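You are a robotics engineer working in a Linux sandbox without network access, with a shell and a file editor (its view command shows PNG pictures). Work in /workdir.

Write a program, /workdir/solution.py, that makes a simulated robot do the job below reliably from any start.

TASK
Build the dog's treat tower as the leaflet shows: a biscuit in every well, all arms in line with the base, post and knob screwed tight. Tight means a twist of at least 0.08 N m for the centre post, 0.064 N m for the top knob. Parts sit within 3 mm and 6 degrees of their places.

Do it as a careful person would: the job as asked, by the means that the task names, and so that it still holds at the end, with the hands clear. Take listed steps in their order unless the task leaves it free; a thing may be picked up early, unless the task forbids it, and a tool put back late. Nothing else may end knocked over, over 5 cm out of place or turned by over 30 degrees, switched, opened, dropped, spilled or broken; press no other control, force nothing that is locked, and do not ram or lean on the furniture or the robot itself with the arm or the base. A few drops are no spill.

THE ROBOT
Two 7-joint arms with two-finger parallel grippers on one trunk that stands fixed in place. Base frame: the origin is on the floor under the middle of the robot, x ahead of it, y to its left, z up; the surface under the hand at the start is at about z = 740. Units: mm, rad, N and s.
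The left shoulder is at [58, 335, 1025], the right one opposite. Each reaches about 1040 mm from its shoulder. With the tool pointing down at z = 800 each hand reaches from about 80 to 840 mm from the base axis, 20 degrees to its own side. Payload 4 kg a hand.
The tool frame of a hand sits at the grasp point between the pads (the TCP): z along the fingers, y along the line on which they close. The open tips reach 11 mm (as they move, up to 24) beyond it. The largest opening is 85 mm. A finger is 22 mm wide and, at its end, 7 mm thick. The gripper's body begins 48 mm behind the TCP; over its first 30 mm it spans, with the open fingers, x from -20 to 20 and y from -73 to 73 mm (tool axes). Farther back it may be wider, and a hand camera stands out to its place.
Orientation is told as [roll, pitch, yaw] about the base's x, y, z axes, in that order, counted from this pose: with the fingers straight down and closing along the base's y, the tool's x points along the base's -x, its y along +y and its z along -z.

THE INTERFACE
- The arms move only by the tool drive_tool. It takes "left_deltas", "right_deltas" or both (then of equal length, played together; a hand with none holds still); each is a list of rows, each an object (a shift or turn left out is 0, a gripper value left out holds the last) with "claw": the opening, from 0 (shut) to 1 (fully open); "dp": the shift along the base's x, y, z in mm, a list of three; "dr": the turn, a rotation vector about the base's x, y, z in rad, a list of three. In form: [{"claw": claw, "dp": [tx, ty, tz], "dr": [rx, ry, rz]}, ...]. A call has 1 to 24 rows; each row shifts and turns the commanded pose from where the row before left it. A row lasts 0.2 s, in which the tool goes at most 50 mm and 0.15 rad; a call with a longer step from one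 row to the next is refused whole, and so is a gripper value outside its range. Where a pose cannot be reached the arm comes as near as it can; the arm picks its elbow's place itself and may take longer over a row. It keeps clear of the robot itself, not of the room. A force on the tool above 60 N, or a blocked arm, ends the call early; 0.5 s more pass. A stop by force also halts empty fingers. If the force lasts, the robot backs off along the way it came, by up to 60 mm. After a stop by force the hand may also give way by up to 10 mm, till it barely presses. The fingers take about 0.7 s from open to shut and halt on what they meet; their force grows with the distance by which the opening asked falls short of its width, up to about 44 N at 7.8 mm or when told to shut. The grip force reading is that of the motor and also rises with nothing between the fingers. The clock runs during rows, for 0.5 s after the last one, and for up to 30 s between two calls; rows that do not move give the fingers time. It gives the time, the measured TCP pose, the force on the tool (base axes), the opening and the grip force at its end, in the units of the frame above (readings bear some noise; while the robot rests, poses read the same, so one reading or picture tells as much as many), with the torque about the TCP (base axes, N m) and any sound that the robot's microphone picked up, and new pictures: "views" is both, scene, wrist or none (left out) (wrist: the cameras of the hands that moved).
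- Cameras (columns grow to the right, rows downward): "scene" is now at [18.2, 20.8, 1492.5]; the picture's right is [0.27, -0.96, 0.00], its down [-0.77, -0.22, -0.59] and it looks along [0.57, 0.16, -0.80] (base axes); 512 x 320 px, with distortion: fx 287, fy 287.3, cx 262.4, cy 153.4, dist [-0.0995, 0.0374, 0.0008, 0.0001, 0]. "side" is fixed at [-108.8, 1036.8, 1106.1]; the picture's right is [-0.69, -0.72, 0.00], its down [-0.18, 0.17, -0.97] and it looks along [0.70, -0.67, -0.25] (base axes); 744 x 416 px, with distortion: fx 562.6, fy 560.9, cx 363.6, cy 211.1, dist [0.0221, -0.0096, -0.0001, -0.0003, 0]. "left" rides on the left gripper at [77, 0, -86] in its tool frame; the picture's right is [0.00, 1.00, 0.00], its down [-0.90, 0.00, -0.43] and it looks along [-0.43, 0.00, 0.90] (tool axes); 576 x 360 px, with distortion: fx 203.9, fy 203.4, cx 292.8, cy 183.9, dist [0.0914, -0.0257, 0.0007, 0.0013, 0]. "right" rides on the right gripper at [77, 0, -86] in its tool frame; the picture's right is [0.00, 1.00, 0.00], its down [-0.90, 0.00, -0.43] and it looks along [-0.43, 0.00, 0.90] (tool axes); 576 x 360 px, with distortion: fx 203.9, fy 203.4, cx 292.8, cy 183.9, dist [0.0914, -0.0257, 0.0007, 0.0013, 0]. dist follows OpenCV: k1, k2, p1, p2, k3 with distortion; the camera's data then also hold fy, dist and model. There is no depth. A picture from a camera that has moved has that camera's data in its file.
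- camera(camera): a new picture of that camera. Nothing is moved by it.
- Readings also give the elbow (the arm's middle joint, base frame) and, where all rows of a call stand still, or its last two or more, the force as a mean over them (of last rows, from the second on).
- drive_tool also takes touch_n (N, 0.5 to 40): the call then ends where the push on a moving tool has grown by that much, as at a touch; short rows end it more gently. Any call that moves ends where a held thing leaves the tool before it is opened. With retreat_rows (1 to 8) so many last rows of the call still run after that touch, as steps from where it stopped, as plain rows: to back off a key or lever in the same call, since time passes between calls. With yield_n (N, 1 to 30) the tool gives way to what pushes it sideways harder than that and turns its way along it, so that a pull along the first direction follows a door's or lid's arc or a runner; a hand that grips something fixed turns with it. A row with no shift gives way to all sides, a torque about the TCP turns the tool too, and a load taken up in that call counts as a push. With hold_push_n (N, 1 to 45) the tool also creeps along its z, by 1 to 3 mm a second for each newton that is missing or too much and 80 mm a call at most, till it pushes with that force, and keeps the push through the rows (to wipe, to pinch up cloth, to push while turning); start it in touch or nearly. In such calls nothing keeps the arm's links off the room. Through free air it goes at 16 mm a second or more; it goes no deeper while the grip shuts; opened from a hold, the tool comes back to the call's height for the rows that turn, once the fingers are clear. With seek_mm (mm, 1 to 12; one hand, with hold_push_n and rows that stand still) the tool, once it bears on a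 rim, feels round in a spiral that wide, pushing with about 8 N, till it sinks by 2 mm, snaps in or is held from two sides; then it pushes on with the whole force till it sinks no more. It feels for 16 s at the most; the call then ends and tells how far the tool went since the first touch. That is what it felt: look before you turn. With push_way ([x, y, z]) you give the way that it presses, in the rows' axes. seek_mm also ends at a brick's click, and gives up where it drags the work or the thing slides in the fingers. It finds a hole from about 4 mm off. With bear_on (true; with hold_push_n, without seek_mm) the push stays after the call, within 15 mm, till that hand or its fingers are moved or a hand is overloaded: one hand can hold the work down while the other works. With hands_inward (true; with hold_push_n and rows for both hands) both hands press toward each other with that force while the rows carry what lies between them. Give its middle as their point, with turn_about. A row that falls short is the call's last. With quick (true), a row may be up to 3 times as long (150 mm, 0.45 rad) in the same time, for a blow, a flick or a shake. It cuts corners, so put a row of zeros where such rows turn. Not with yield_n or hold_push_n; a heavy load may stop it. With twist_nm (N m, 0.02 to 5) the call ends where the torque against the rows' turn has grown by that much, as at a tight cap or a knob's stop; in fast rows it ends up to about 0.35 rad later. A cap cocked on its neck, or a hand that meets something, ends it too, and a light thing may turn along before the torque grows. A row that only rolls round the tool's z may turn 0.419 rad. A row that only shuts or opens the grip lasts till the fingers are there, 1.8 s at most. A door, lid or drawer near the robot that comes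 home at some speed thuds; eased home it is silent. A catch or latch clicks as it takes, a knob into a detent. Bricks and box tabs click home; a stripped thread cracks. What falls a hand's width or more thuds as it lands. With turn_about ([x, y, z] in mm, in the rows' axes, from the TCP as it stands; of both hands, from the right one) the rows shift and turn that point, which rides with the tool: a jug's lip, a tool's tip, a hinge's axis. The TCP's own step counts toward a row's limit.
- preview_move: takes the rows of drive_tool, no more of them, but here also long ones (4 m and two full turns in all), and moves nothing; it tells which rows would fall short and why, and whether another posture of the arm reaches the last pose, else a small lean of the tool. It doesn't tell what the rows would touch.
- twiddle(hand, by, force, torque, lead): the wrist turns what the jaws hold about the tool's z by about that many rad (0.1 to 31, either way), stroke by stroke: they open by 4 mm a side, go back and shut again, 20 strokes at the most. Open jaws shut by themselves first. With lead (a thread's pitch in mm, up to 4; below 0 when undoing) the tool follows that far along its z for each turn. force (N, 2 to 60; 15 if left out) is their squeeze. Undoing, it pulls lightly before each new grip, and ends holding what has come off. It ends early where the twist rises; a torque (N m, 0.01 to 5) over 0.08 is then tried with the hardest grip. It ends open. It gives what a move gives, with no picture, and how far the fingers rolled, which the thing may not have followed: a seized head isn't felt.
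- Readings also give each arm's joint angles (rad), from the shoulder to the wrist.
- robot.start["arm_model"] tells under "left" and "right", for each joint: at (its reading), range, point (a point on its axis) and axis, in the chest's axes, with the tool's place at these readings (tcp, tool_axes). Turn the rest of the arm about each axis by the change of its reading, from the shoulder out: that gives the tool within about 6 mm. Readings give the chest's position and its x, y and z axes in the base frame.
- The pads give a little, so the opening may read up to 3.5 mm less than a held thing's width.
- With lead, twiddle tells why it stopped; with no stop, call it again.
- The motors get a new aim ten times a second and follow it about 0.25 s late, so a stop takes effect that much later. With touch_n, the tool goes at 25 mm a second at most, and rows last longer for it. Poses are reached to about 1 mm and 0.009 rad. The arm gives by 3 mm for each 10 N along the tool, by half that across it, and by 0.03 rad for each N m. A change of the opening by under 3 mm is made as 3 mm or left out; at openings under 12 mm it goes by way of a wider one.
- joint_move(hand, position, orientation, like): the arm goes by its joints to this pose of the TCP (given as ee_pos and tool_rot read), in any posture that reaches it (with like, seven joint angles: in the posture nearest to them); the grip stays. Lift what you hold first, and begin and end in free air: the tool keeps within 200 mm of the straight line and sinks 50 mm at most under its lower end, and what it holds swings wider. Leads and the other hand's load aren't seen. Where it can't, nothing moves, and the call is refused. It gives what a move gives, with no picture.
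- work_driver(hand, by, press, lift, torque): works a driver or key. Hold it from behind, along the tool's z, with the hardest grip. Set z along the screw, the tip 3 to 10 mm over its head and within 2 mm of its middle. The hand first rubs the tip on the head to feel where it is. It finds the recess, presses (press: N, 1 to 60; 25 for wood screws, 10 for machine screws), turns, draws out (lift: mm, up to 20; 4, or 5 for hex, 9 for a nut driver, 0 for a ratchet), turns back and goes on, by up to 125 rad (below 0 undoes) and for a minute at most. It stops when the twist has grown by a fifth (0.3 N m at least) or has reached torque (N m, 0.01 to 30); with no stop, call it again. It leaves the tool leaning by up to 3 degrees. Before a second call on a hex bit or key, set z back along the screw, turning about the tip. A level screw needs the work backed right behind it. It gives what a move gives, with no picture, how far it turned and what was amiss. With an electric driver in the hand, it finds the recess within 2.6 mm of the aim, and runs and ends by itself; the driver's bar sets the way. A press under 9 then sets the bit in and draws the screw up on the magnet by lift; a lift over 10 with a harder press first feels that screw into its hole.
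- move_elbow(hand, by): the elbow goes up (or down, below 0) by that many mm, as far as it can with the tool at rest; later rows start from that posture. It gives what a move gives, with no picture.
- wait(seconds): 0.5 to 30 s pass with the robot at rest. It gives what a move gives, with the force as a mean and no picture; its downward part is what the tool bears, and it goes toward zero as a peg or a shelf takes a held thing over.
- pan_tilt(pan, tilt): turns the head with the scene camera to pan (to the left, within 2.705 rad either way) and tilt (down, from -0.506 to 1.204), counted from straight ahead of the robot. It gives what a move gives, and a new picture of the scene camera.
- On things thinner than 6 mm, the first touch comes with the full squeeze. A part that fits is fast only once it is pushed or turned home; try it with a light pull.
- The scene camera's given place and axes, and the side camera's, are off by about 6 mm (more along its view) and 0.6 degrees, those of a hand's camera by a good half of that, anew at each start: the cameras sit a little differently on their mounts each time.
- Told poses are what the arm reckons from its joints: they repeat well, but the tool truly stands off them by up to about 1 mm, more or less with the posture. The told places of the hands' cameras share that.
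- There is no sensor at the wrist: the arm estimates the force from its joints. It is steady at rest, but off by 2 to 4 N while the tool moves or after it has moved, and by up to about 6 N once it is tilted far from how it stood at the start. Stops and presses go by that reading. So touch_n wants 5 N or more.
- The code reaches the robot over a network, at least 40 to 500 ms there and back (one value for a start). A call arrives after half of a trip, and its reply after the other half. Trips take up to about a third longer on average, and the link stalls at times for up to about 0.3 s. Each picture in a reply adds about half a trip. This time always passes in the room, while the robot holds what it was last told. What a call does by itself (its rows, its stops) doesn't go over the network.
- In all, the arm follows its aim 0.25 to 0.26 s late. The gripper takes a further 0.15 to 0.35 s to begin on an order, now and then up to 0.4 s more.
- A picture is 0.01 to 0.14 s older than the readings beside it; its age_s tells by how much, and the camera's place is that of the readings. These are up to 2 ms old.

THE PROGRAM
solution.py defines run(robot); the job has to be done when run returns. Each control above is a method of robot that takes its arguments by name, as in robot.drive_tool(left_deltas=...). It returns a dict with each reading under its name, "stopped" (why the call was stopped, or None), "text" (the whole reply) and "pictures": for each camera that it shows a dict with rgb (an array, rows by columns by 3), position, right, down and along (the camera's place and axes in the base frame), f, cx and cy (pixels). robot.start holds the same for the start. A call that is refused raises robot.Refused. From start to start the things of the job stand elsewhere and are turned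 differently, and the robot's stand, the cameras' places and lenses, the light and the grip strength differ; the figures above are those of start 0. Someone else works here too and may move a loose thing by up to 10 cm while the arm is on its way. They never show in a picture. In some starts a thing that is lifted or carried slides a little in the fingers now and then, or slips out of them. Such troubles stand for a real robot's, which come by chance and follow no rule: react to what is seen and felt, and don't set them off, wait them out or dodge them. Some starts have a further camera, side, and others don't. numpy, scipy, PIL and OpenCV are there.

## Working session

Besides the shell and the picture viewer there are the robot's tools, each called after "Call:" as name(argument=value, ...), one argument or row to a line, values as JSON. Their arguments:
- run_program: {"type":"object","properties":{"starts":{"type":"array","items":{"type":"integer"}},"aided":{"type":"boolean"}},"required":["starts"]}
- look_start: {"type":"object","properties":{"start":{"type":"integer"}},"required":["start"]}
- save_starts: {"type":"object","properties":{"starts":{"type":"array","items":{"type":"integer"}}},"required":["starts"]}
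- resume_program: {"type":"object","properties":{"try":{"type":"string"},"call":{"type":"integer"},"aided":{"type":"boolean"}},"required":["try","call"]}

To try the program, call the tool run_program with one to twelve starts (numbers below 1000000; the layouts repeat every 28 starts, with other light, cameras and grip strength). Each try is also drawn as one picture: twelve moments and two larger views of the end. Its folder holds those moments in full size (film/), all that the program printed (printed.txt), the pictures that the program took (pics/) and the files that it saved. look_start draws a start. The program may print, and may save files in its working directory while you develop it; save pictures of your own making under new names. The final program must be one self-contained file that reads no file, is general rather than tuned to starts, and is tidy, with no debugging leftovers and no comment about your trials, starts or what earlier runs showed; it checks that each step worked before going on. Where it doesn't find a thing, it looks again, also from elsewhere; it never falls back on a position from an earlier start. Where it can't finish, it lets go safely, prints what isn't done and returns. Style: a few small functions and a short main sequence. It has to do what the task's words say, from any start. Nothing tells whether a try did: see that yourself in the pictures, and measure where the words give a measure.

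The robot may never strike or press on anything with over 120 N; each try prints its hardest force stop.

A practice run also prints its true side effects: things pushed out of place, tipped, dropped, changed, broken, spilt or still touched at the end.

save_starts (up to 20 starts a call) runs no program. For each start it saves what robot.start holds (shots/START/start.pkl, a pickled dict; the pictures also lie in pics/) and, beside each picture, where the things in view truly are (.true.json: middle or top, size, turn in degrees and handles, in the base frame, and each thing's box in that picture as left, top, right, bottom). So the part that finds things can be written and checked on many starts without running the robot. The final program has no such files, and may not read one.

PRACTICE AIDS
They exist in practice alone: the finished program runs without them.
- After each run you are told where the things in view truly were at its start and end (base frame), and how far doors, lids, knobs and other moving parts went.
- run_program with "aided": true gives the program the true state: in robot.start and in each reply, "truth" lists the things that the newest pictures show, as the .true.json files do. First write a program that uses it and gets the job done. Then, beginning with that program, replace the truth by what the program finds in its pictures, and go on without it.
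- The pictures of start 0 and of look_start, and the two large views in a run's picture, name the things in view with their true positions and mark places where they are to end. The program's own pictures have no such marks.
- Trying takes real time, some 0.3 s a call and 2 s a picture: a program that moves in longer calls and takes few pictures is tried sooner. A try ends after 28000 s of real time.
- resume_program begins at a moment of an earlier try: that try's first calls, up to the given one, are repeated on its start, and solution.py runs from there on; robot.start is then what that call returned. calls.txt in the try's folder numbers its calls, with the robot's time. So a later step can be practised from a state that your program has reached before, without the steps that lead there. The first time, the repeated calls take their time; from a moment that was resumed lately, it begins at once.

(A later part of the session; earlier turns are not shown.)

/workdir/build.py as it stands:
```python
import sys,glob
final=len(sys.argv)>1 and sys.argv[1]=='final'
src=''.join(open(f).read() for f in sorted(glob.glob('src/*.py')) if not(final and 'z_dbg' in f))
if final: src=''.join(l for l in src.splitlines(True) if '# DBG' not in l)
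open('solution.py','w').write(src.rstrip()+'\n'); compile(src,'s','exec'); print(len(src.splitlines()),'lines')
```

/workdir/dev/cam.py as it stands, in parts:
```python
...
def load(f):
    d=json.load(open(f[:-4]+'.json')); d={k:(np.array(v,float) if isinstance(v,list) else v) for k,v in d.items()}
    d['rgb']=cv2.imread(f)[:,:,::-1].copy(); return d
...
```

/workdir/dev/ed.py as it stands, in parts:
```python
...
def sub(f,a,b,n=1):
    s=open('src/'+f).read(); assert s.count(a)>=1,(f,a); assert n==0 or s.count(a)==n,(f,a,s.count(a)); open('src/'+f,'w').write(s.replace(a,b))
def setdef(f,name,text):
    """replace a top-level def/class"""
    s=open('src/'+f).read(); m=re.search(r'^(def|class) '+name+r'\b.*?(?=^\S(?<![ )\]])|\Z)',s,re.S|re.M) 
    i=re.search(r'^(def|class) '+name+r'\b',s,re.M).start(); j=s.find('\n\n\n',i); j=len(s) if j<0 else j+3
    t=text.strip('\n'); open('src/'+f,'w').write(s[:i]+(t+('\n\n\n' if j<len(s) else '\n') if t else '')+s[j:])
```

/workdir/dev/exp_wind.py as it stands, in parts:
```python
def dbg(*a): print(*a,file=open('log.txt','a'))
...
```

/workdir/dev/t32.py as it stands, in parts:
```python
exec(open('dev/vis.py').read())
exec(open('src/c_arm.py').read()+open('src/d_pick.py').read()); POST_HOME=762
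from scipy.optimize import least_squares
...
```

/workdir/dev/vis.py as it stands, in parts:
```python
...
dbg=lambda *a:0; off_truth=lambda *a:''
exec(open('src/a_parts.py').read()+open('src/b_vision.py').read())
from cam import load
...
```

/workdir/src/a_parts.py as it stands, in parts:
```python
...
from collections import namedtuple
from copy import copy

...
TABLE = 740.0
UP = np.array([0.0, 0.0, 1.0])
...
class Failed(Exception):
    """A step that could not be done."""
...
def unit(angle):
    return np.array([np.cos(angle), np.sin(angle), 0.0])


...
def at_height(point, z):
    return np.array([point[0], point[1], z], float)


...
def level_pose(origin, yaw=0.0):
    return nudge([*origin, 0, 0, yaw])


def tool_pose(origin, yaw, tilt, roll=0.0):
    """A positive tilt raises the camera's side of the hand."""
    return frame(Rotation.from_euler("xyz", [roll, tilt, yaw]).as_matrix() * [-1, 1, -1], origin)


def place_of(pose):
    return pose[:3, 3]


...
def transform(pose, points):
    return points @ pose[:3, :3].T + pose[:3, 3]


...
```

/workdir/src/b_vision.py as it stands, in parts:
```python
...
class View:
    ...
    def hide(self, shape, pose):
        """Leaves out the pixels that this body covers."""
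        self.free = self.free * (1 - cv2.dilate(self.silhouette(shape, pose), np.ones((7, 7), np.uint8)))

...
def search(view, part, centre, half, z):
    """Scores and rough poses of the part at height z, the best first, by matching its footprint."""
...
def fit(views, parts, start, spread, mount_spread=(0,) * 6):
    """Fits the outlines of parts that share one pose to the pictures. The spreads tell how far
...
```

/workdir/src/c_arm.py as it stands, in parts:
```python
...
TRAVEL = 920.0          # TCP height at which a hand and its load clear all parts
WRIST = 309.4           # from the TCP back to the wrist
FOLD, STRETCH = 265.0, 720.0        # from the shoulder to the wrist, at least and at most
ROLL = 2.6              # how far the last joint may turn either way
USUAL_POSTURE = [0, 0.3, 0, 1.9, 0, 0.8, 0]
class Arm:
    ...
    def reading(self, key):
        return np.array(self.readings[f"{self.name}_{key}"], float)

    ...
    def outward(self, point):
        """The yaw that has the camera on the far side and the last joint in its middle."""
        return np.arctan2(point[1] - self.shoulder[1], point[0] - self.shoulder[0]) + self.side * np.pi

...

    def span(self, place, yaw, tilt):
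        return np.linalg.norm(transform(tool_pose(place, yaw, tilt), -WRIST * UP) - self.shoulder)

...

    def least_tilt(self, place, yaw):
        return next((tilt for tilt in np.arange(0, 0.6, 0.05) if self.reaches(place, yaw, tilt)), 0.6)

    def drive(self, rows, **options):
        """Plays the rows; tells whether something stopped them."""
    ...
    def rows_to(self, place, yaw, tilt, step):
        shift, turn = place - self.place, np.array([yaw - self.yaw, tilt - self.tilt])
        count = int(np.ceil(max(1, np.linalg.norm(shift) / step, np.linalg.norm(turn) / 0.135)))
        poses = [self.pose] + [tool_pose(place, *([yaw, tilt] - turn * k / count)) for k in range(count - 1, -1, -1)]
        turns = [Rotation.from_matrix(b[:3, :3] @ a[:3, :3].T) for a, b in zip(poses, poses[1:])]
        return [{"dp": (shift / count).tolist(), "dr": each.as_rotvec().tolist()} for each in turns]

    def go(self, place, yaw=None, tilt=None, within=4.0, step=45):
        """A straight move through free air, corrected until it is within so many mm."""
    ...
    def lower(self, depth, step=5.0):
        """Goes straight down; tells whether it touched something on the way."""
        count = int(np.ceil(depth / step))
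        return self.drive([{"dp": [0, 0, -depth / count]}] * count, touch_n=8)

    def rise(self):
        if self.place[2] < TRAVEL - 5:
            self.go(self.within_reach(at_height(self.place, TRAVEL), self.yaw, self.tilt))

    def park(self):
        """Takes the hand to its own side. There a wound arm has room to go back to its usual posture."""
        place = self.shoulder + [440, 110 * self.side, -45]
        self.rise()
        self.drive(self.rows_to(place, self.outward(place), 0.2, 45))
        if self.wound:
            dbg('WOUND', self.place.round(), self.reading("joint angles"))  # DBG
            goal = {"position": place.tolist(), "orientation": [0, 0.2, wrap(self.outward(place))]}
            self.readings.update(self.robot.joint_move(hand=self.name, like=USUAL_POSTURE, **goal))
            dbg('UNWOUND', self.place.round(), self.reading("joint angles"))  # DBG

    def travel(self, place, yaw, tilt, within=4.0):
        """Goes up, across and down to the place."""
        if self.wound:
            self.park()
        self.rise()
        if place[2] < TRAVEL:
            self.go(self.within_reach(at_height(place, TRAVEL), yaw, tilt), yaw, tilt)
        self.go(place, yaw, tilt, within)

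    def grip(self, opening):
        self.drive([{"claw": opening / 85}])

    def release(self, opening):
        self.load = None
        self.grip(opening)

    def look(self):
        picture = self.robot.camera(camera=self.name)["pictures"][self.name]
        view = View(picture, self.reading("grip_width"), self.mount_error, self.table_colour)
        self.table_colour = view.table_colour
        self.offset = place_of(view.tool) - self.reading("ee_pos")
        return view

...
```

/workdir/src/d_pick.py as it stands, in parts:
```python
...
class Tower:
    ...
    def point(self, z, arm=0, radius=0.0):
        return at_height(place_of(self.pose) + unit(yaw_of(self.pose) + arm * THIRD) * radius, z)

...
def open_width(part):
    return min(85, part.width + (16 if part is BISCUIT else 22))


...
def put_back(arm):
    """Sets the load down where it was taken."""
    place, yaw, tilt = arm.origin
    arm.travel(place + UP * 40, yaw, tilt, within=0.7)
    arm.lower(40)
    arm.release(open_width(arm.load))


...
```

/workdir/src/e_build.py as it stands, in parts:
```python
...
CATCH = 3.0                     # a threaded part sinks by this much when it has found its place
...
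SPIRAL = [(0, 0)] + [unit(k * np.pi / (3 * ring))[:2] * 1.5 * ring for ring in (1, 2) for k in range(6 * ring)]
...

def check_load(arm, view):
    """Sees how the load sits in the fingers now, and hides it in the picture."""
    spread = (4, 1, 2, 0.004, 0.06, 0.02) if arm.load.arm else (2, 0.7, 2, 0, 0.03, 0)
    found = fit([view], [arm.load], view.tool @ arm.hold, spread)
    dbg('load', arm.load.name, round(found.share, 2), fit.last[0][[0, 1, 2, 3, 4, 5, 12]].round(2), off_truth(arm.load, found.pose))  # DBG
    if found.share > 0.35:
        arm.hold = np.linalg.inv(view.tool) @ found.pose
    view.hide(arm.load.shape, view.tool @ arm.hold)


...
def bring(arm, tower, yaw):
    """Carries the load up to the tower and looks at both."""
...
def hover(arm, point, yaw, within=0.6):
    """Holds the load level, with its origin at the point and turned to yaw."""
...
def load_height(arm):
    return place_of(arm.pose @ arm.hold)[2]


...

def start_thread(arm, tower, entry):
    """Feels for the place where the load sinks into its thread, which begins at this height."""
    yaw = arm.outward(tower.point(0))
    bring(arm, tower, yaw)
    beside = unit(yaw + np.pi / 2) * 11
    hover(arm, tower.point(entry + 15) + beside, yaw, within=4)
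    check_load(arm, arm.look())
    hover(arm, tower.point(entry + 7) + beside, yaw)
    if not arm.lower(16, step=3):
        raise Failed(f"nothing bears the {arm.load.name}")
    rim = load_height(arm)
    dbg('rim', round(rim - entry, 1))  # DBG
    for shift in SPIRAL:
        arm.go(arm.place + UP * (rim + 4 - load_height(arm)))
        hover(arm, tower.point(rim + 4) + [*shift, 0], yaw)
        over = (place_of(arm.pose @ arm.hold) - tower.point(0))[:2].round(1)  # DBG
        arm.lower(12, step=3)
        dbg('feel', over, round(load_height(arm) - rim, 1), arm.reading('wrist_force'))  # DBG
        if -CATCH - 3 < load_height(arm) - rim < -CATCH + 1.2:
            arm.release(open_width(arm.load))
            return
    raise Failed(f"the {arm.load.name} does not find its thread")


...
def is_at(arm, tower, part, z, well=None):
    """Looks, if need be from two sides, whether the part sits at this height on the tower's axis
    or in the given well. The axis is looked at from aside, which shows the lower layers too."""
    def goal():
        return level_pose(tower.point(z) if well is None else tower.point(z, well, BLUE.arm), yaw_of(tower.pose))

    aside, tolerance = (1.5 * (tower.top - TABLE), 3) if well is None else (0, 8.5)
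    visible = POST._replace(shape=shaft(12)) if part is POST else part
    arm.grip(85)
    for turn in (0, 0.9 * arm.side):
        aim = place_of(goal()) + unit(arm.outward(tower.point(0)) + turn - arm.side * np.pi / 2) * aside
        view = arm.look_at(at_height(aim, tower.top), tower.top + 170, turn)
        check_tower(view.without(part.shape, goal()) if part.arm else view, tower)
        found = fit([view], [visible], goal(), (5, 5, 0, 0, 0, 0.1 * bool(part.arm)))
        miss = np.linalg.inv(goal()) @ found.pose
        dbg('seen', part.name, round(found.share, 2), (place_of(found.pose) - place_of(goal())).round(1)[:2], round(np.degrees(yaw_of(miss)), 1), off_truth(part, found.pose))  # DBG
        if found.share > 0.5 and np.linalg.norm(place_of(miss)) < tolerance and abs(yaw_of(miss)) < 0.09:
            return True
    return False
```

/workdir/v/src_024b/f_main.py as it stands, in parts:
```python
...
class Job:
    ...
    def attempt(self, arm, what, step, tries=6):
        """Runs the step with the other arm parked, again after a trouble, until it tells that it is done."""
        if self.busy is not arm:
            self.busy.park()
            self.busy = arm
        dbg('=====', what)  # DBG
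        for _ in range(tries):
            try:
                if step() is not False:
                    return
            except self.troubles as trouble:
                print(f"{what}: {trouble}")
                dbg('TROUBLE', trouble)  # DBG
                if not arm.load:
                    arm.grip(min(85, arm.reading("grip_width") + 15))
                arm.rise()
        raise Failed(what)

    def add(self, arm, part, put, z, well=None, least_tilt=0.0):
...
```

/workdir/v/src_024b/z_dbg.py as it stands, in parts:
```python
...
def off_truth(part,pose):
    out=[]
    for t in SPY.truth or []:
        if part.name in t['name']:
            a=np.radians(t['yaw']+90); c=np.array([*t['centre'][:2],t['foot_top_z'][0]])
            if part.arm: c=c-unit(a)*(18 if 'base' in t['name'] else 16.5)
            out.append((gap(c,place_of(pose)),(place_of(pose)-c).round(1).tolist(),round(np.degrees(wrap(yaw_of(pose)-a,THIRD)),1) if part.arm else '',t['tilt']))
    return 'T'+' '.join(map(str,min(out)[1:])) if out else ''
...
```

```bash
cd /workdir && python3 - <<'E'
exec(open('dev/ed.py').read())
s=open('src/c_arm.py').read()
i=s.index('    def park(self):'); j=s.index('    def grip(self')
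s=s[:i]+'''    def park(self):
        place = self.shoulder + [440, 110 * self.side, -45]
        self.rise()
        self.drive(self.rows_to(place, self.outward(place), 0.2, 45))

    def unwind(self):
        """Brings the arm back to its usual posture, on its own side where it has room."""
        self.park()
        dbg('WOUND', self.place.round(), self.reading("joint angles"))  # DBG
        here = {"position": self.reading("ee_pos").tolist(), "orientation": self.reading("tool_rot").tolist()}
        with suppress(self.robot.Refused):
            self.readings.update(self.robot.joint_move(hand=self.name, like=USUAL_POSTURE, **here))
        dbg('UNWOUND', self.place.round(), self.reading("joint angles"))  # DBG

    def travel(self, place, yaw, tilt, within=4.0):
        """Goes up, across and down to the place."""
        if self.wound and not self.load:
            self.unwind()
        if self.wound and self.load: dbg('WOUND with load', self.reading("joint angles"))  # DBG
        self.rise()
        if place[2] < TRAVEL:
            self.go(self.within_reach(at_height(place, TRAVEL), yaw, tilt), yaw, tilt)
        self.go(place, yaw, tilt, within)

'''+s[j:]
i=s.index('    def span(self'); j=s.index('    def least_tilt')
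s=s[:i]+'''    def span(self, place, yaw, tilt, above=0.0):
        """How far the wrist is from the shoulder, or from a point above it."""
        return np.linalg.norm(transform(tool_pose(place, yaw, tilt), -WRIST * UP) - self.shoulder - UP * above)

    def reaches(self, place, yaw, tilt):
        return FOLD < self.span(place, yaw, tilt) < STRETCH and abs(yaw - self.outward(place)) < ROLL + 0.1

    def within_reach(self, place, yaw, tilt):
        """The place, shifted toward the shoulder or away from it till the hand gets there
        with the upper arm leaning forward, which keeps the shoulder from turning over."""
        places = (place + unit(self.outward(place)) * shift for shift in sorted(range(-200, 400, 5), key=abs))
        leaning = (each for each in places if self.span(each, yaw, tilt, UPPER_ARM) > FOREARM + 25)
        return next((each for each in leaning if self.reaches(each, yaw, tilt)), place)

'''+s[j:]
open('src/c_arm.py','w').write(s)
sub('c_arm.py','''WRIST = 309.4           # from the TCP back to the wrist
''','''UPPER_ARM, FOREARM = 420.0, 314.0
WRIST = 309.4           # from the TCP back to the wrist
''')
sub('a_parts.py','from copy import copy','from contextlib import suppress\nfrom copy import copy')
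sub('f_main.py','''                if not arm.load:
                    arm.grip(min(85, arm.reading("grip_width") + 15))
''','''                if not arm.load:
                    arm.grip(min(85, arm.reading("grip_width") + 15))
                elif arm.wound:
                    put_back(arm)
''')
setdef('e_build.py','check_load','''def check_load(arm, view, sag=3.0):
    """Sees how the load sits in the fingers now, and hides it in the picture. Its height may be off by sag."""
    spread = (4, 1, 2, 0.004, 0.06, 0.02) if arm.load.arm else (1.7, 0.7, sag, 0, 0, 0)
    found = fit([view], [arm.load], view.tool @ arm.hold, spread)
    dbg('load', arm.load.name, round(found.share, 2), fit.last[0][[0, 1, 2, 3, 4, 5, 12]].round(2), off_truth(arm.load, found.pose))  # DBG
    if found.share > 0.35:
        arm.hold = np.linalg.inv(view.tool) @ found.pose
    view.hide(arm.load.shape, view.tool @ arm.hold)
''')
setdef('e_build.py','start_thread','''def gauge_load(arm, point, yaw):
    """Touches this point with the load's underside, which tells how far the load has slid in the fingers."""
    hover(arm, point + UP * 18, yaw, within=2)
    if not arm.lower(27, step=3):
        raise Failed(f"nothing bears the {arm.load.name}")
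    dbg('rim', round(load_height(arm) - point[2], 1))  # DBG
    arm.hold = arm.hold @ level_pose(UP * (point[2] - load_height(arm)))
    arm.go(arm.place + UP * 6)
    check_load(arm, arm.look(), sag=0)


def start_thread(arm, tower, entry):
    """Feels for the place where the load sinks into its thread, which begins at this height."""
    yaw = arm.outward(tower.point(0))
    bring(arm, tower, yaw)
    gauge_load(arm, tower.point(entry) + unit(yaw + np.pi / 2) * 11, yaw)
    rests = [entry]
    for shift in SPIRAL:
        rim = max(rests[-3:])
        hover(arm, tower.point(rim + 4) + [*shift, 0], yaw)
        over = (place_of(arm.pose @ arm.hold) - tower.point(0))[:2].round(1)  # DBG
        arm.lower(12, step=3)
        rests.append(load_height(arm))
        dbg('feel', over, round(load_height(arm) - rim, 1), arm.reading('wrist_force'))  # DBG
        if CATCH - 1 < rim - rests[-1] < CATCH + 3:
            arm.release(open_width(arm.load))
            return
        arm.go(arm.place + UP * (rim + 4 - rests[-1]))
    raise Failed(f"the {arm.load.name} does not find its thread")
''')
sub('e_build.py','''    aside, tolerance = (1.5 * (tower.top - TABLE), 3) if well is None else (0, 8.5)
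''','''    aside, tolerance, share = (1.5 * (tower.top - TABLE), 3, 0.7) if well is None else (0, 8.5, 0.5)
''')
sub('e_build.py','if found.share > 0.5 and np.linalg.norm(place_of(miss)) < tolerance','if found.share > share and np.linalg.norm(place_of(miss)) < tolerance')
E
cat src/a_parts.py src/b_vision.py src/c_arm.py dev/exp_wind.py > solution.py
```

```text
(no output)
```

Call:
run_program(
  starts=[1,2,3],
  aided=true,
)

```text
start 1: the program ran to its end; ended at 819 s after 323 calls; force stops 0; side effects: none; picture: runs/032_start1/film.png
truly, at the start (base frame, mm): puzzle base middle [716.0, -42.0, 755.0], turned -87.0 degrees; blue tier middle [730.0, 468.0, 750.0], turned -146.0 degrees; round biscuit middle [574.0, -215.0, 750.0], turned -99.0 degrees; round biscuit middle [565.0, -271.0, 750.0], turned -82.0 degrees; round biscuit middle [556.0, -326.0, 750.0], turned -65.0 degrees; yellow tier middle [564.0, 210.0, 750.0], turned 94.0 degrees; round biscuit middle [613.0, -222.0, 750.0], turned -59.0 degrees; round biscuit middle [604.0, -277.0, 750.0], turned -42.0 degrees; round biscuit middle [595.0, -332.0, 750.0], turned -25.0 degrees; red tier middle [761.0, 219.0, 750.0], turned 173.0 degrees; round biscuit middle [653.0, -228.0, 750.0], turned -19.0 degrees; round biscuit middle [644.0, -283.0, 750.0], turned -2.0 degrees; round biscuit middle [635.0, -339.0, 750.0], turned 15.0 degrees; green cover middle [792.0, -261.0, 746.0], turned -95.0 degrees; spacer ring middle [695.0, -464.0, 745.0], turned -146.0 degrees; centre post middle [782.0, -421.0, 795.0], turned -98.0 degrees
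truly, at the end (base frame, mm): puzzle base middle [716.0, -42.0, 755.0], turned -87.0 degrees; blue tier middle [730.0, 468.0, 750.0], turned -146.0 degrees; round biscuit middle [574.0, -215.0, 750.0], turned -99.0 degrees; round biscuit middle [565.0, -271.0, 750.0], turned -82.0 degrees; round biscuit middle [556.0, -326.0, 750.0], turned -65.0 degrees; yellow tier middle [564.0, 210.0, 750.0], turned 94.0 degrees; round biscuit middle [613.0, -222.0, 750.0], turned -59.0 degrees; round biscuit middle [604.0, -277.0, 750.0], turned -42.0 degrees; round biscuit middle [595.0, -332.0, 750.0], turned -25.0 degrees; red tier middle [761.0, 219.0, 750.0], turned 173.0 degrees; round biscuit middle [653.0, -228.0, 750.0], turned -19.0 degrees; round biscuit middle [644.0, -283.0, 750.0], turned -2.0 degrees; round biscuit middle [635.0, -339.0, 750.0], turned 15.0 degrees; green cover middle [792.0, -261.0, 746.0], turned -95.0 degrees; spacer ring middle [695.0, -464.0, 745.0], turned -146.0 degrees; centre post middle [782.0, -421.0, 795.0], turned -98.0 degrees
fails 0

start 2: the program ran to its end; ended at 676 s after 330 calls; force stops 0; side effects: none; picture: runs/032_start2/film.png
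truly, at the start (base frame, mm): puzzle base middle [705.0, 16.0, 755.0], turned -84.0 degrees; blue tier middle [656.0, 470.0, 750.0], turned 94.0 degrees; round biscuit middle [552.0, -203.0, 750.0], turned -107.0 degrees; round biscuit middle [535.0, -257.0, 750.0], turned -90.0 degrees; round biscuit middle [519.0, -310.0, 750.0], turned -73.0 degrees; yellow tier middle [568.0, 239.0, 750.0], turned -91.0 degrees; round biscuit middle [590.0, -215.0, 750.0], turned -67.0 degrees; round biscuit middle [574.0, -268.0, 750.0], turned -50.0 degrees; round biscuit middle [557.0, -322.0, 750.0], turned -33.0 degrees; red tier middle [792.0, 258.0, 750.0], turned -24.0 degrees; round biscuit middle [628.0, -227.0, 750.0], turned -27.0 degrees; round biscuit middle [612.0, -280.0, 750.0], turned -10.0 degrees; round biscuit middle [596.0, -334.0, 750.0], turned 7.0 degrees; green cover middle [795.0, -194.0, 746.0], turned -89.0 degrees; spacer ring middle [827.0, -373.0, 745.0], turned -46.0 degrees; centre post middle [744.0, -366.0, 795.0], turned -85.0 degrees
truly, at the end (base frame, mm): puzzle base middle [705.0, 16.0, 755.0], turned -84.0 degrees; blue tier middle [656.0, 470.0, 750.0], turned 94.0 degrees; round biscuit middle [552.0, -203.0, 750.0], turned -107.0 degrees; round biscuit middle [535.0, -257.0, 750.0], turned -90.0 degrees; round biscuit middle [519.0, -310.0, 750.0], turned -73.0 degrees; yellow tier middle [568.0, 239.0, 750.0], turned -91.0 degrees; round biscuit middle [590.0, -215.0, 750.0], turned -67.0 degrees; round biscuit middle [574.0, -268.0, 750.0], turned -50.0 degrees; round biscuit middle [557.0, -322.0, 750.0], turned -33.0 degrees; red tier middle [792.0, 258.0, 750.0], turned -24.0 degrees; round biscuit middle [628.0, -227.0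, 750.0], turned -27.0 degrees; round biscuit middle [612.0, -280.0, 750.0], turned -10.0 degrees; round biscuit middle [596.0, -334.0, 750.0], turned 7.0 degrees; green cover middle [795.0, -194.0, 746.0], turned -89.0 degrees; spacer ring middle [827.0, -373.0, 745.0], turned -46.0 degrees; centre post middle [744.0, -366.0, 795.0], turned -85.0 degrees
fails 0

start 3: the program ran to its end; ended at 727 s after 323 calls; force stops 0; side effects: none; picture: runs/032_start3/film.png
truly, at the start (base frame, mm): puzzle base middle [672.0, -25.0, 755.0], turned -92.0 degrees; blue tier middle [599.0, 450.0, 750.0], turned 61.0 degrees; round biscuit middle [525.0, -225.0, 750.0], turned -87.0 degrees; round biscuit middle [528.0, -281.0, 750.0], turned -70.0 degrees; round biscuit middle [531.0, -336.0, 750.0], turned -53.0 degrees; yellow tier middle [567.0, 211.0, 750.0], turned -86.0 degrees; round biscuit middle [565.0, -222.0, 750.0], turned -47.0 degrees; round biscuit middle [568.0, -278.0, 750.0], turned -30.0 degrees; round biscuit middle [571.0, -334.0, 750.0], turned -13.0 degrees; red tier middle [780.0, 217.0, 750.0], turned -23.0 degrees; round biscuit middle [605.0, -220.0, 750.0], turned -7.0 degrees; round biscuit middle [608.0, -276.0, 750.0], turned 10.0 degrees; round biscuit middle [611.0, -332.0, 750.0], turned 27.0 degrees; green cover middle [799.0, -227.0, 746.0], turned -179.0 degrees; spacer ring middle [569.0, -544.0, 745.0], turned -117.0 degrees; centre post middle [799.0, -385.0, 795.0], turned -55.0 degrees
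truly, at the end (base frame, mm): puzzle base middle [672.0, -25.0, 755.0], turned -92.0 degrees; blue tier middle [599.0, 450.0, 750.0], turned 61.0 degrees; round biscuit middle [525.0, -225.0, 750.0], turned -87.0 degrees; round biscuit middle [528.0, -281.0, 750.0], turned -70.0 degrees; round biscuit middle [531.0, -336.0, 750.0], turned -53.0 degrees; yellow tier middle [567.0, 211.0, 750.0], turned -86.0 degrees; round biscuit middle [565.0, -222.0, 750.0], turned -47.0 degrees; round biscuit middle [568.0, -278.0, 750.0], turned -30.0 degrees; round biscuit middle [571.0, -334.0, 750.0], turned -13.0 degrees; red tier middle [780.0, 217.0, 750.0], turned -23.0 degrees; round biscuit middle [605.0, -220.0, 750.0], turned -7.0 degrees; round biscuit middle [608.0, -276.0, 750.0], turned 10.0 degrees; round biscuit middle [611.0, -332.0, 750.0], turned 27.0 degrees; green cover middle [799.0, -227.0, 746.0], turned -179.0 degrees; spacer ring middle [569.0, -544.0, 745.0], turned -117.0 degrees; centre post middle [799.0, -385.0, 795.0], turned -55.0 degrees
fails 0
```

```bash
cd /workdir && for s in 1 2 3; do echo == $s; grep -B2 -A1 "^WOUND\|FAIL" runs/032_start$s/log.txt | grep -v "^--" | cut -c1-150; done; python3 - <<'E'
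import glob,re,numpy as np
J=np.array([eval(re.search(r'\[([^\]]*,[^\]]*)\]',l)[0]) for f in glob.glob('/workdir/runs/032*/log.txt') for l in open(f) if l.startswith('J')])
print(J.min(0),J.max(0))
E
python3 build.py
```

```text
== 1
J right 5 [563.  78. 960.] 0.0 0.34 [1.183, 0.784, 0.993, 1.328, -0.826, 1.061, 0.548] [ 181.9  -55.1 1318.9]
J right 6 [ 393. -132.  969.] -0.0 0.36 [1.854, 0.188, 1.536, 2.176, -0.443, 0.646, 0.508] [  47.  -245.  1437.1]
WOUND [ 499. -445.  980.] [ 0.614  0.499  1.286  1.801 -0.625  1.072  0.618]
UNWOUND [ 499. -444.  981.] [-0.154  0.276  0.136  1.775 -0.056  0.901  0.063]
== 2
J left 1 [401. 447. 880.] 1.08 -0.0 [0.496, 0.592, 1.206, 2.063, -0.684, 0.972, -0.316] [ 274.9  224.  1371.1]
J left 2 [445. -58. 961.] 0.99 0.35 [1.604, 0.749, 1.157, 1.515, -0.476, 1.049, -0.66] [  60.   39. 1329.]
WOUND [497. 443. 979.] [ 0.531  0.398  1.08   1.815 -0.476  0.977  0.475]
UNWOUND [497. 442. 978.] [-0.145  0.271  0.138  1.792 -0.052  0.885  0.059]
J right 7 [ 590. -264.  880.] -1.09 0.35 [0.986, 0.946, 1.26, 1.639, -0.733, 0.981, -0.586] [ 258.8  -48.  1266.1]
J right 8 [437. 116. 960.] -0.99 0.35 [1.625, 0.86, 1.215, 1.368, -0.593, 1.154, -0.613] [  52.    -6.9 1295. ]
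WOUND [ 499. -446.  980.] [ 0.543  0.431  1.147  1.805 -0.545  1.018  0.55 ]
UNWOUND [ 498. -446.  981.] [-0.171  0.274  0.136  1.78  -0.08   0.895  0.099]
== 3
J right 4 [ 440. -316.  880.] 1.16 0.34 [0.18, 0.412, 0.555, 2.093, -0.775, 0.857, 2.122] [ 230.2 -305.9 1409. ]
J right 5 [470.  85. 959.] -0.98 0.36 [1.609, 1.058, 1.574, 1.384, -0.929, 1.337, -0.398] [  58.    39.9 1225.9]
WOUND [ 499. -445.  980.] [ 0.66   0.593  1.44   1.805 -0.752  1.157  0.733]
UNWOUND [ 499. -444.  981.] [-0.15   0.276  0.147  1.778 -0.072  0.895  0.075]
[-1.456  0.047 -1.126  0.387 -1.819 -0.22  -2.337] [1.854 1.288 1.663 2.44  1.539 1.936 2.464]
1159 lines
```

```bash
cd /workdir && ls && wc -l src/* solution.py && cat build.py && cat dev/rep.py
```

```text
build.py
dev
mont.py
pics
runs
shots
solution.py
src
start0
v
   148 src/a_parts.py
   216 src/b_vision.py
   163 src/c_arm.py
   227 src/d_pick.py
   260 src/e_build.py
   101 src/f_main.py
    44 src/z_dbg.py
  1159 solution.py
  2318 total
import sys,glob
final=len(sys.argv)>1 and sys.argv[1]=='final'
src=''.join(open(f).read() for f in sorted(glob.glob('src/*.py')) if not(final and 'z_dbg' in f))
if final: src=''.join(l for l in src.splitlines(True) if '# DBG' not in l)
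open('solution.py','w').write(src.rstrip()+'\n'); compile(src,'s','exec'); print(len(src.splitlines()),'lines')
import sys,glob,re,ast,numpy as np
def rep(d):
    L=open(d+'/log.txt').read().splitlines(); out=[d.split('/')[-1]]
    end=[l for l in L if '] END ' in l]
    if end and 'None' not in end[-1][-6:]:
        T=ast.literal_eval(end[-1].split(' END ')[1]); post=[t for t in T if 'post' in t['name']]; b=[t for t in T if 'base' in t['name']]
        if b:
            a=np.radians(b[0]['yaw']+90); u=lambda a:np.array([np.cos(a),np.sin(a)]); c=np.array(b[0]['centre'][:2])-18*u(a)
            if post and post[0]['centre'][2]>805: c=(c+np.array(post[0]['centre'][:2]))/2
            e=[min(np.linalg.norm(np.array(t['centre'][:2])-c-66*u(a+k*2*np.pi/3)) for k in range(3)) for t in T if 'bisc' in t['name']]
            y=[(t['yaw']-b[0]['yaw']+60)%120-60 for t in T if t['size'][0]>100 and 'base' not in t['name']]
            out+=['bisc',np.round(e,1).tolist(),'yaw',y]
    print(*out)
    print('   rubs',[len(re.findall('] rub',s)) for s in '\n'.join(L).split('=====') if 'sight' in s],'sights',sum('] sight' in l for l in L),'feels',sum('] feel' in l for l in L),'short',[' '.join(l.split()[-2:]) for l in L if '] short' in l])
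    seen=set()
    for l in L:
        if re.search('TESTDROP|TROUBLE|SOUND|] stop|ODD|WOUND',l):
            k=l.split(']',1)[1]
            if k not in seen and len(seen)<int(N): print('   ',l[:170])
            seen.add(k)
N=8
for d in sorted(sum([glob.glob(f'runs/{a}*') for a in sys.argv[1:]],[])): rep(d)
```

```bash
cd /workdir && cat src/a_parts.py src/b_vision.py
```

```text
"""Builds the dog's treat tower with two arms and their hand cameras. Units: mm, rad, N."""
from collections import namedtuple
from contextlib import suppress
from copy import copy

import cv2
import numpy as np
from scipy.spatial import cKDTree
from scipy.spatial.transform import Rotation

TABLE = 740.0
UP = np.array([0.0, 0.0, 1.0])
THIRD = 2 * np.pi / 3
MOUNT = np.array([76.9, 0.0, -85.8])                # hand camera in the tool frame
MOUNT_AXES = np.array([[0, 1, 0], [-0.9025, 0, -0.4307], [-0.4307, 0, 0.9025]]).T


class Failed(Exception):
    """A step that could not be done."""


# ---------------------------------------------------------------- geometry

def unit(angle):
    return np.array([np.cos(angle), np.sin(angle), 0.0])


def wrap(angle, period=2 * np.pi):
    return (angle + period / 2) % period - period / 2


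def gap(a, b):
    """Distance on the table."""
    return np.hypot(a[0] - b[0], a[1] - b[1])


def at_height(point, z):
    return np.array([point[0], point[1], z], float)


def frame(axes, origin):
    pose = np.eye(4)
    pose[:3, :3], pose[:3, 3] = axes, origin
    return pose


def nudge(values):
    """The pose of a shift and a rotation vector."""
    return frame(Rotation.from_rotvec(values[3:6]).as_matrix(), values[:3])


def level_pose(origin, yaw=0.0):
    return nudge([*origin, 0, 0, yaw])


def tool_pose(origin, yaw, tilt, roll=0.0):
    """A positive tilt raises the camera's side of the hand."""
    return frame(Rotation.from_euler("xyz", [roll, tilt, yaw]).as_matrix() * [-1, 1, -1], origin)


def place_of(pose):
    return pose[:3, 3]


def yaw_of(pose):
    return np.arctan2(pose[1, 0], pose[0, 0])


def slope(pose, yaw):
    """How steeply a part rises along yaw."""
    return -pose[:3, 2] @ unit(yaw)


def transform(pose, points):
    return points @ pose[:3, :3].T + pose[:3, 3]


# ---------------------------------------------------------------- shapes

def rings(*sections, centre=(0, 0, 0)):
    """Points round a convex body that has these (radius, height) sections."""
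    circle = np.array([unit(a) for a in np.linspace(0, 2 * np.pi, 40, endpoint=False)])
    return np.vstack([circle * r + UP * z + centre for r, z in sections])


def star(length, radius, height):
    """Three round-ended arms, the first along x."""
    end = (radius, 0), (radius, height)
    return [np.vstack([rings(*end), rings(*end, centre=unit(k * THIRD) * length)]) for k in range(3)]


def box(xs, ys, zs):
    return np.array([[x, y, z] for x in xs for y in ys for z in zs], float)


def finger_reach(opening):
    """How far the fingertips stand beyond the TCP."""
    return np.sqrt(57 ** 2 - (opening / 2 - 6) ** 2) - 33


def finger_shape(opening):
    """Convex pieces of the pads and their links, in the tool frame."""
    y, tip = opening / 2, finger_reach(opening)
    pad = np.vstack([box((-11, 11), (y, y + 7), (tip,)), box((-11, 11), (y, y + 12), (tip - 38,))])
    link = np.vstack([box((-17, 17), (y + 3, y + 24), (tip - 44,)), box((-20, 20), (14, y + 32), (-78,))])
    return [pad, link, pad * [1, -1, 1], link * [1, -1, 1]]


def hand_points(opening):
    """Points all over the fingers, the gripper's body and the camera, in the tool frame."""
    pieces = finger_shape(opening) + [box((-45, 45), (-45, 45), (-78, -160)), box((45, 102), (-25, 25), (-68, -120))]
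    points = [a + t * (b - a) for piece in pieces for a in piece for b in piece for t in (0.25, 0.5, 1)]
    return np.unique(points, axis=0)


def shaft(bottom):
    """The white length of the post from this height above its lower end."""
    return [rings((8, bottom), (8, 89), (7, 90))]


# A part's origin is the middle of its underside; its shape is a list of convex pieces.
Part = namedtuple("Part", "name colour shape height width arm")
BASE = Part("base", "wood", star(72, 36, 30), 30, 72, 72)
BLUE = Part("blue tier", "blue", star(66, 27, 20), 20, 54, 66)
YELLOW = BLUE._replace(name="yellow tier", colour="yellow")
RED = BLUE._replace(name="red tier", colour="red")
COVER = Part("green cover", "green", star(66, 27, 12), 12, 54, 66)
BISCUIT = Part("biscuit", "biscuit", [rings((11.7, 0), (12.7, 1), (12.7, 12), (11.7, 13))], 13, 26, 0)
RING = Part("spacer ring", "white", [rings((18, 0), (18, 10))], 10, 36, 0)
KNOB = Part("top knob", "orange", [rings((18.5, 0), (20.2, 2.5), (20.2, 17), (17.5, 22), (12, 24))], 24, 42, 0)
POST = Part("centre post", "white", shaft(8), 102, 16, 0)
SHOULDER = POST._replace(colour="grey", shape=[rings((8, -4), (8, -1), (7, 0))])
HOLDER = Part("post holder", "biscuit", [rings((42, 0), (42, 28))], 28, 84, 0)

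# Ranges of hue (degrees), saturation and brightness (the table's is 1).
COLOURS = {
    "table": ((-60, 300), (0, 0.36), (0.3, 1.7)),
    "white": ((-60, 300), (0, 0.22), (1.7, 99)),
    "grey": ((-60, 300), (0, 0.28), (0.7, 99)),
    "wood": ((4, 40), (0.17, 0.75), (0.3, 2.6)),
    "biscuit": ((18, 39), (0.38, 0.85), (0.7, 99)),
    "orange": ((8, 36), (0.6, 1), (1.0, 99)),
    "yellow": ((41, 66), (0.42, 1), (0.7, 99)),
    "green": ((85, 160), (0.22, 1), (0.4, 99)),
    "blue": ((205, 245), (0.48, 1), (0.4, 99)),
    "red": ((-25, 9), (0.48, 1), (0.4, 99)),
}


# ---------------------------------------------------------------- seeing

class View:
    """A hand camera's picture, with the camera's pose and the pixels that nothing hides."""

    def __init__(self, picture, opening, mount_error, table_colour=None):
        self.lens = picture
        told = frame(np.array([picture[k] for k in ("right", "down", "along")]).T, picture["position"])
        self.camera = told @ mount_error
        self.tool = told @ np.linalg.inv(frame(MOUNT_AXES, MOUNT))
        self.rgb = np.asarray(picture["rgb"], np.float32)
        self.free = np.ones(self.rgb.shape[:2], np.float32)
        self.hide(finger_shape(opening), self.tool)
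        self.table_colour = self.commonest_colour() if table_colour is None else table_colour
        balanced = cv2.GaussianBlur(self.rgb, (0, 0), 0.7) / self.table_colour * [0.93, 0.97, 1.1]
        self.hsv = cv2.cvtColor(balanced.astype(np.float32), cv2.COLOR_RGB2HSV)
        self.hsv[..., 0] = (self.hsv[..., 0] + 60) % 360 - 60

    def commonest_colour(self):
        """The colour of the bare table, by which the picture's white balance is set."""
        pixels = self.project(table_grid((690, 30), 220, 6.0, TABLE))
        colours = sample(cv2.blur(self.rgb, (3, 3)), pixels)[sample(self.free, pixels) > 0.9] + 1
        tones = np.log(colours) - 0.8 * np.log(colours).mean(axis=1, keepdims=True)
        alike = cKDTree(tones).query_ball_point(tones, 0.07)
        return np.median(colours[max(alike, key=len)], axis=0)

    def mask(self, colour):
        low, high = np.array(COLOURS[colour]).T
        return np.all((self.hsv >= low) & (self.hsv <= high), axis=2).astype(np.float32)

    def rays(self, points):
        local = transform(np.linalg.inv(self.camera), points)
        return local[..., :2] / np.maximum(local[..., 2:], 5.0)

    def project(self, points):
        x, y = np.moveaxis(self.rays(points), -1, 0)
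        k1, k2, p1, p2, _ = self.lens["dist"]
        r = np.minimum(x * x + y * y, 3.0)
        gain = 1 + k1 * r + k2 * r * r
        u = x * gain + 2 * p1 * x * y + p2 * (r + 2 * x * x)
        v = y * gain + 2 * p2 * x * y + p1 * (r + 2 * y * y)
        return np.stack([self.lens["cx"] + self.lens["f"] * u, self.lens["cy"] + self.lens["fy"] * v], -1)

    def contour(self, piece):
        """Points on the outline of a convex piece, and the outline's direction there."""
        rays = self.rays(piece).astype(np.float32)
        order = cv2.convexHull(rays, returnPoints=False).ravel()
        order = np.append(order, order[0])
        run = np.append(0, np.cumsum(np.linalg.norm(np.diff(rays[order], axis=0), axis=1))) * self.lens["f"]
        marks = np.linspace(0, run[-1], int(np.clip(run[-1] / 2.5, 24, 400)), endpoint=False)
        points, ahead = (np.array([np.interp(m, run, c) for c in piece[order].T]).T for m in (marks, marks + 0.1))
        return points, ahead

    def silhouette(self, shape, pose):
        image = np.zeros(self.free.shape, np.uint8)
        for piece in shape:
            pixels = np.clip(self.project(self.contour(transform(pose, piece))[0]), -9999, 9999)
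            cv2.fillPoly(image, [np.round(pixels * 16).astype(np.int32)], 1, shift=4)
        return image

    def hide(self, shape, pose):
        """Leaves out the pixels that this body covers."""
        self.free = self.free * (1 - cv2.dilate(self.silhouette(shape, pose), np.ones((7, 7), np.uint8)))

    def without(self, shape, pose):
        """A copy that leaves them out."""
        view = copy(self)
        view.hide(shape, pose)
        return view

    def plan(self, image, grid):
        """The image as it lies on a grid of points."""
        return sample(image * self.free, self.project(grid))


def sample(image, pixels):
    return cv2.remap(image, pixels.astype(np.float32), None, cv2.INTER_LINEAR)


def table_grid(centre, half, step, z):
    ticks = np.arange(-half, half + step / 2, step)
    xs, ys = np.meshgrid(centre[0] + ticks, centre[1] + ticks, indexing="ij")
    return np.stack([xs, ys, np.full_like(xs, z)], -1)


def rim_distance(part, offsets, yaw):
    """How far these points, counted from the part's middle, lie outside its footprint."""
    distances = []
    for k in range(3):
        way = unit(yaw + k * THIRD)[:2]
        along = np.clip(offsets[..., :2] @ way, 0, part.arm)
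        distances.append(np.linalg.norm(offsets[..., :2] - along[..., None] * way, axis=-1))
    return np.min(distances, axis=0) - part.width / 2


def search(view, part, centre, half, z):
    """Scores and rough poses of the part at height z, the best first, by matching its footprint."""
    step = 4.0 if part.arm else 2.0
    grid = table_grid(centre, half, step, z + part.height / 2)
    seen = view.plan(view.mask(part.colour), grid)
    offsets = table_grid((0, 0), 4 * np.ceil((part.arm + part.width / 2 + 16) / 4), step, 0)
    yaws, scores = np.arange(0, THIRD if part.arm else 0.01, 0.1), []
    for yaw in yaws:
        rim = rim_distance(part, offsets, yaw)
        bore = rim < -12 if part is RING else np.zeros(rim.shape, bool)
        inside, outside = (rim < -1) & ~bore, (rim > 5) & (rim < 13)
        kernel = inside / inside.sum() - outside / outside.sum() - 0.3 * bore / max(bore.sum(), 1)
        scores.append(cv2.filter2D(seen, -1, kernel.astype(np.float32), borderType=cv2.BORDER_CONSTANT))
    best, matches = np.max(scores, axis=0), []
    while best.max() > 0.4 and len(matches) < 14:
        i, j = np.unravel_index(best.argmax(), best.shape)
        yaw = yaws[np.argmax([score[i, j] for score in scores])]
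        matches.append((best[i, j], level_pose(at_height(grid[i, j], z), yaw)))
        best[np.linalg.norm(grid - grid[i, j], axis=-1) < 0.8 * part.width + part.arm] = 0
    return matches


def edges(view, part, pose, mask, span):
    """The part's visible outline: its points, their normals in the picture, where the
    picture has the edge of the part's colour along each, and how clear that edge is."""
    contours = [view.contour(transform(pose, piece)) for piece in part.shape]
    points, ahead = (np.vstack(c) for c in zip(*contours))
    pixels = view.project(points)
    normals = (view.project(ahead) - pixels)[:, ::-1] * [1, -1]
    normals /= np.linalg.norm(normals, axis=1, keepdims=True) + 1e-9
    clear = view.free * (1 - view.silhouette(part.shape, pose))
    keep = sample(clear, (pixels + 2.5 * normals)[:, None])[:, 0] > 0.9
    if not keep.any():
        return points[keep], normals[keep], pixels[keep], np.zeros(0)
    points, pixels, normals = points[keep], pixels[keep], normals[keep]
    steps = np.arange(-span - 4, span + 4.1, 0.5)
    lines = pixels[:, None] + steps[:, None] * normals[:, None]
    member = cv2.blur(sample(mask, lines), (5, 1))
    colours = cv2.GaussianBlur(sample(view.rgb, lines), (7, 1), 1.2)
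    contrast = np.linalg.norm(colours[:, 9:-7] - colours[:, 7:-9], axis=2)
    change = np.clip(member[:, 3:-13] - member[:, 13:-3], 0, 1) * (sample(view.free, lines)[:, 8:-8] > 0.9)
    peak = np.clip((contrast * change ** 2).argmax(axis=1), 1, contrast.shape[1] - 2)
    rows = np.arange(len(peak))
    a, b, c = (contrast[rows, peak + k] for k in (-1, 0, 1))
    shift = steps[8 + peak] + np.clip(0.25 * (c - a) / np.maximum(2 * b - a - c, 1e-3), -0.75, 0.75)
    return points, normals, pixels + shift[:, None] * normals, change[rows, peak] * np.minimum(b / 8, 1)


def fit(views, parts, start, spread, mount_spread=(0,) * 6):
    """Fits the outlines of parts that share one pose to the pictures. The spreads tell how far
    that pose (in its own axes) and the camera may be off."""
    scale = np.array([*spread, *mount_spread, 0.4])
    values, loose = np.zeros(13), np.flatnonzero(scale)
    pairs = [(view, part, view.mask(part.colour)) for view in views for part in parts]
    cameras = [view.camera for view in views]

    def pose_for(trial):
        for view, camera in zip(views, cameras):
            view.camera = camera @ nudge(trial[6:12])
        return start @ nudge(trial)

    def misses(trial):
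        move = pose_for(trial) @ np.linalg.inv(pose)
        return np.concatenate([((found - view.project(transform(move, points))) * normals).sum(axis=1) - trial[12]
                               for (view, _, _), (points, normals, found, _) in zip(pairs, outlines)])

    for span in (12, 12, 8, 5, 3, 2, 2):
        pose = pose_for(values)
        outlines = [edges(view, part, pose, mask, span) for view, part, mask in pairs]
        clarity = np.concatenate([outline[3] for outline in outlines])
        for _ in range(3):
            miss = misses(values)
            slopes = np.array([(miss - misses(values + 0.01 * scale * np.eye(13)[k])) / 0.01 for k in loose])
            weighted = slopes * clarity / (1 + (miss * 4 / span) ** 2)
            step = np.linalg.solve(weighted @ slopes.T + np.eye(len(loose)),
                                   weighted @ miss - values[loose] / scale[loose])
            values[loose] += step * scale[loose]
    good = np.sum((np.abs(misses(values)) < 1.3) & (clarity > 0.3))
    pose_for(np.zeros(13))
    fit.last = values, miss, clarity  # DBG
    return Fit(start @ nudge(values), good / max(len(clarity), 20), good, nudge(values[6:12]))


# The pose found, the share and the number of outline points that agree, and the camera's correction.
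Fit = namedtuple("Fit", "pose share points mount")
FLAT = (8, 8, 0, 0, 0, 0.1)


def fit_loose(views, part, pose, propped=True):
    """Fits a loose part as it lies flat or, if that fits badly, propped on other things."""
    turn = 0.1 * bool(part.arm)
    start = level_pose(at_height(place_of(pose), TABLE), yaw_of(pose)) if part.arm else pose
    flat = fit(views[-1:], [POST._replace(shape=shaft(24)) if part is POST else part], start, (8, 8, 0, 0, 0, turn))
    if flat.share > 0.7 or part is POST or not propped:
        return flat
    ray = place_of(views[0].camera) - place_of(pose)
    starts = [frame(pose[:3, :3], place_of(pose) + ray * rise / ray[2]) for rise in (0, 14, 28)]
    fits = [fit(views, [part], start, (8, 8, 10, turn, turn, turn)) for start in starts]
    best = max(fits, key=lambda each: each.share)
    dbg('propped', part.name, round(flat.share, 2), round(best.share, 2), place_of(best.pose).round(1), best.pose[:3, 2].round(2), off_truth(part, best.pose))  # DBG
    return best if best.share > max(flat.share + 0.15, 0.55) and -6 < place_of(best.pose)[2] - TABLE < 125 else flat


def spot(view, part, centre, half, floor):
    """Poses of such parts that lie loose at about this height, the clearest first."""
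    rated = []
    for score, pose in search(view, HOLDER if part is POST else part, centre, half, floor):
        found = fit_loose([view], part, pose, propped=bool(part.arm) and part is not BASE)
        spot.log.append((score, found.share, found.pose))  # DBG
        if score + found.share > (1.52 if part is BISCUIT else 1.15) and 350 < place_of(found.pose)[0] < 990:
            rated.append((score + found.share, found.pose))
    return [pose for _, pose in sorted(rated, key=lambda pair: -pair[0])]
spot.log = []  # DBG


def clutter(view, centre, half):
    """Points on the tops, taken as 30 mm high, of all round the centre that is not bare table."""
    grid = table_grid(centre, half, 4.0, TABLE + 10)
    return grid[view.plan(1 - view.mask("table"), grid) > 0.5] + UP * 20
```

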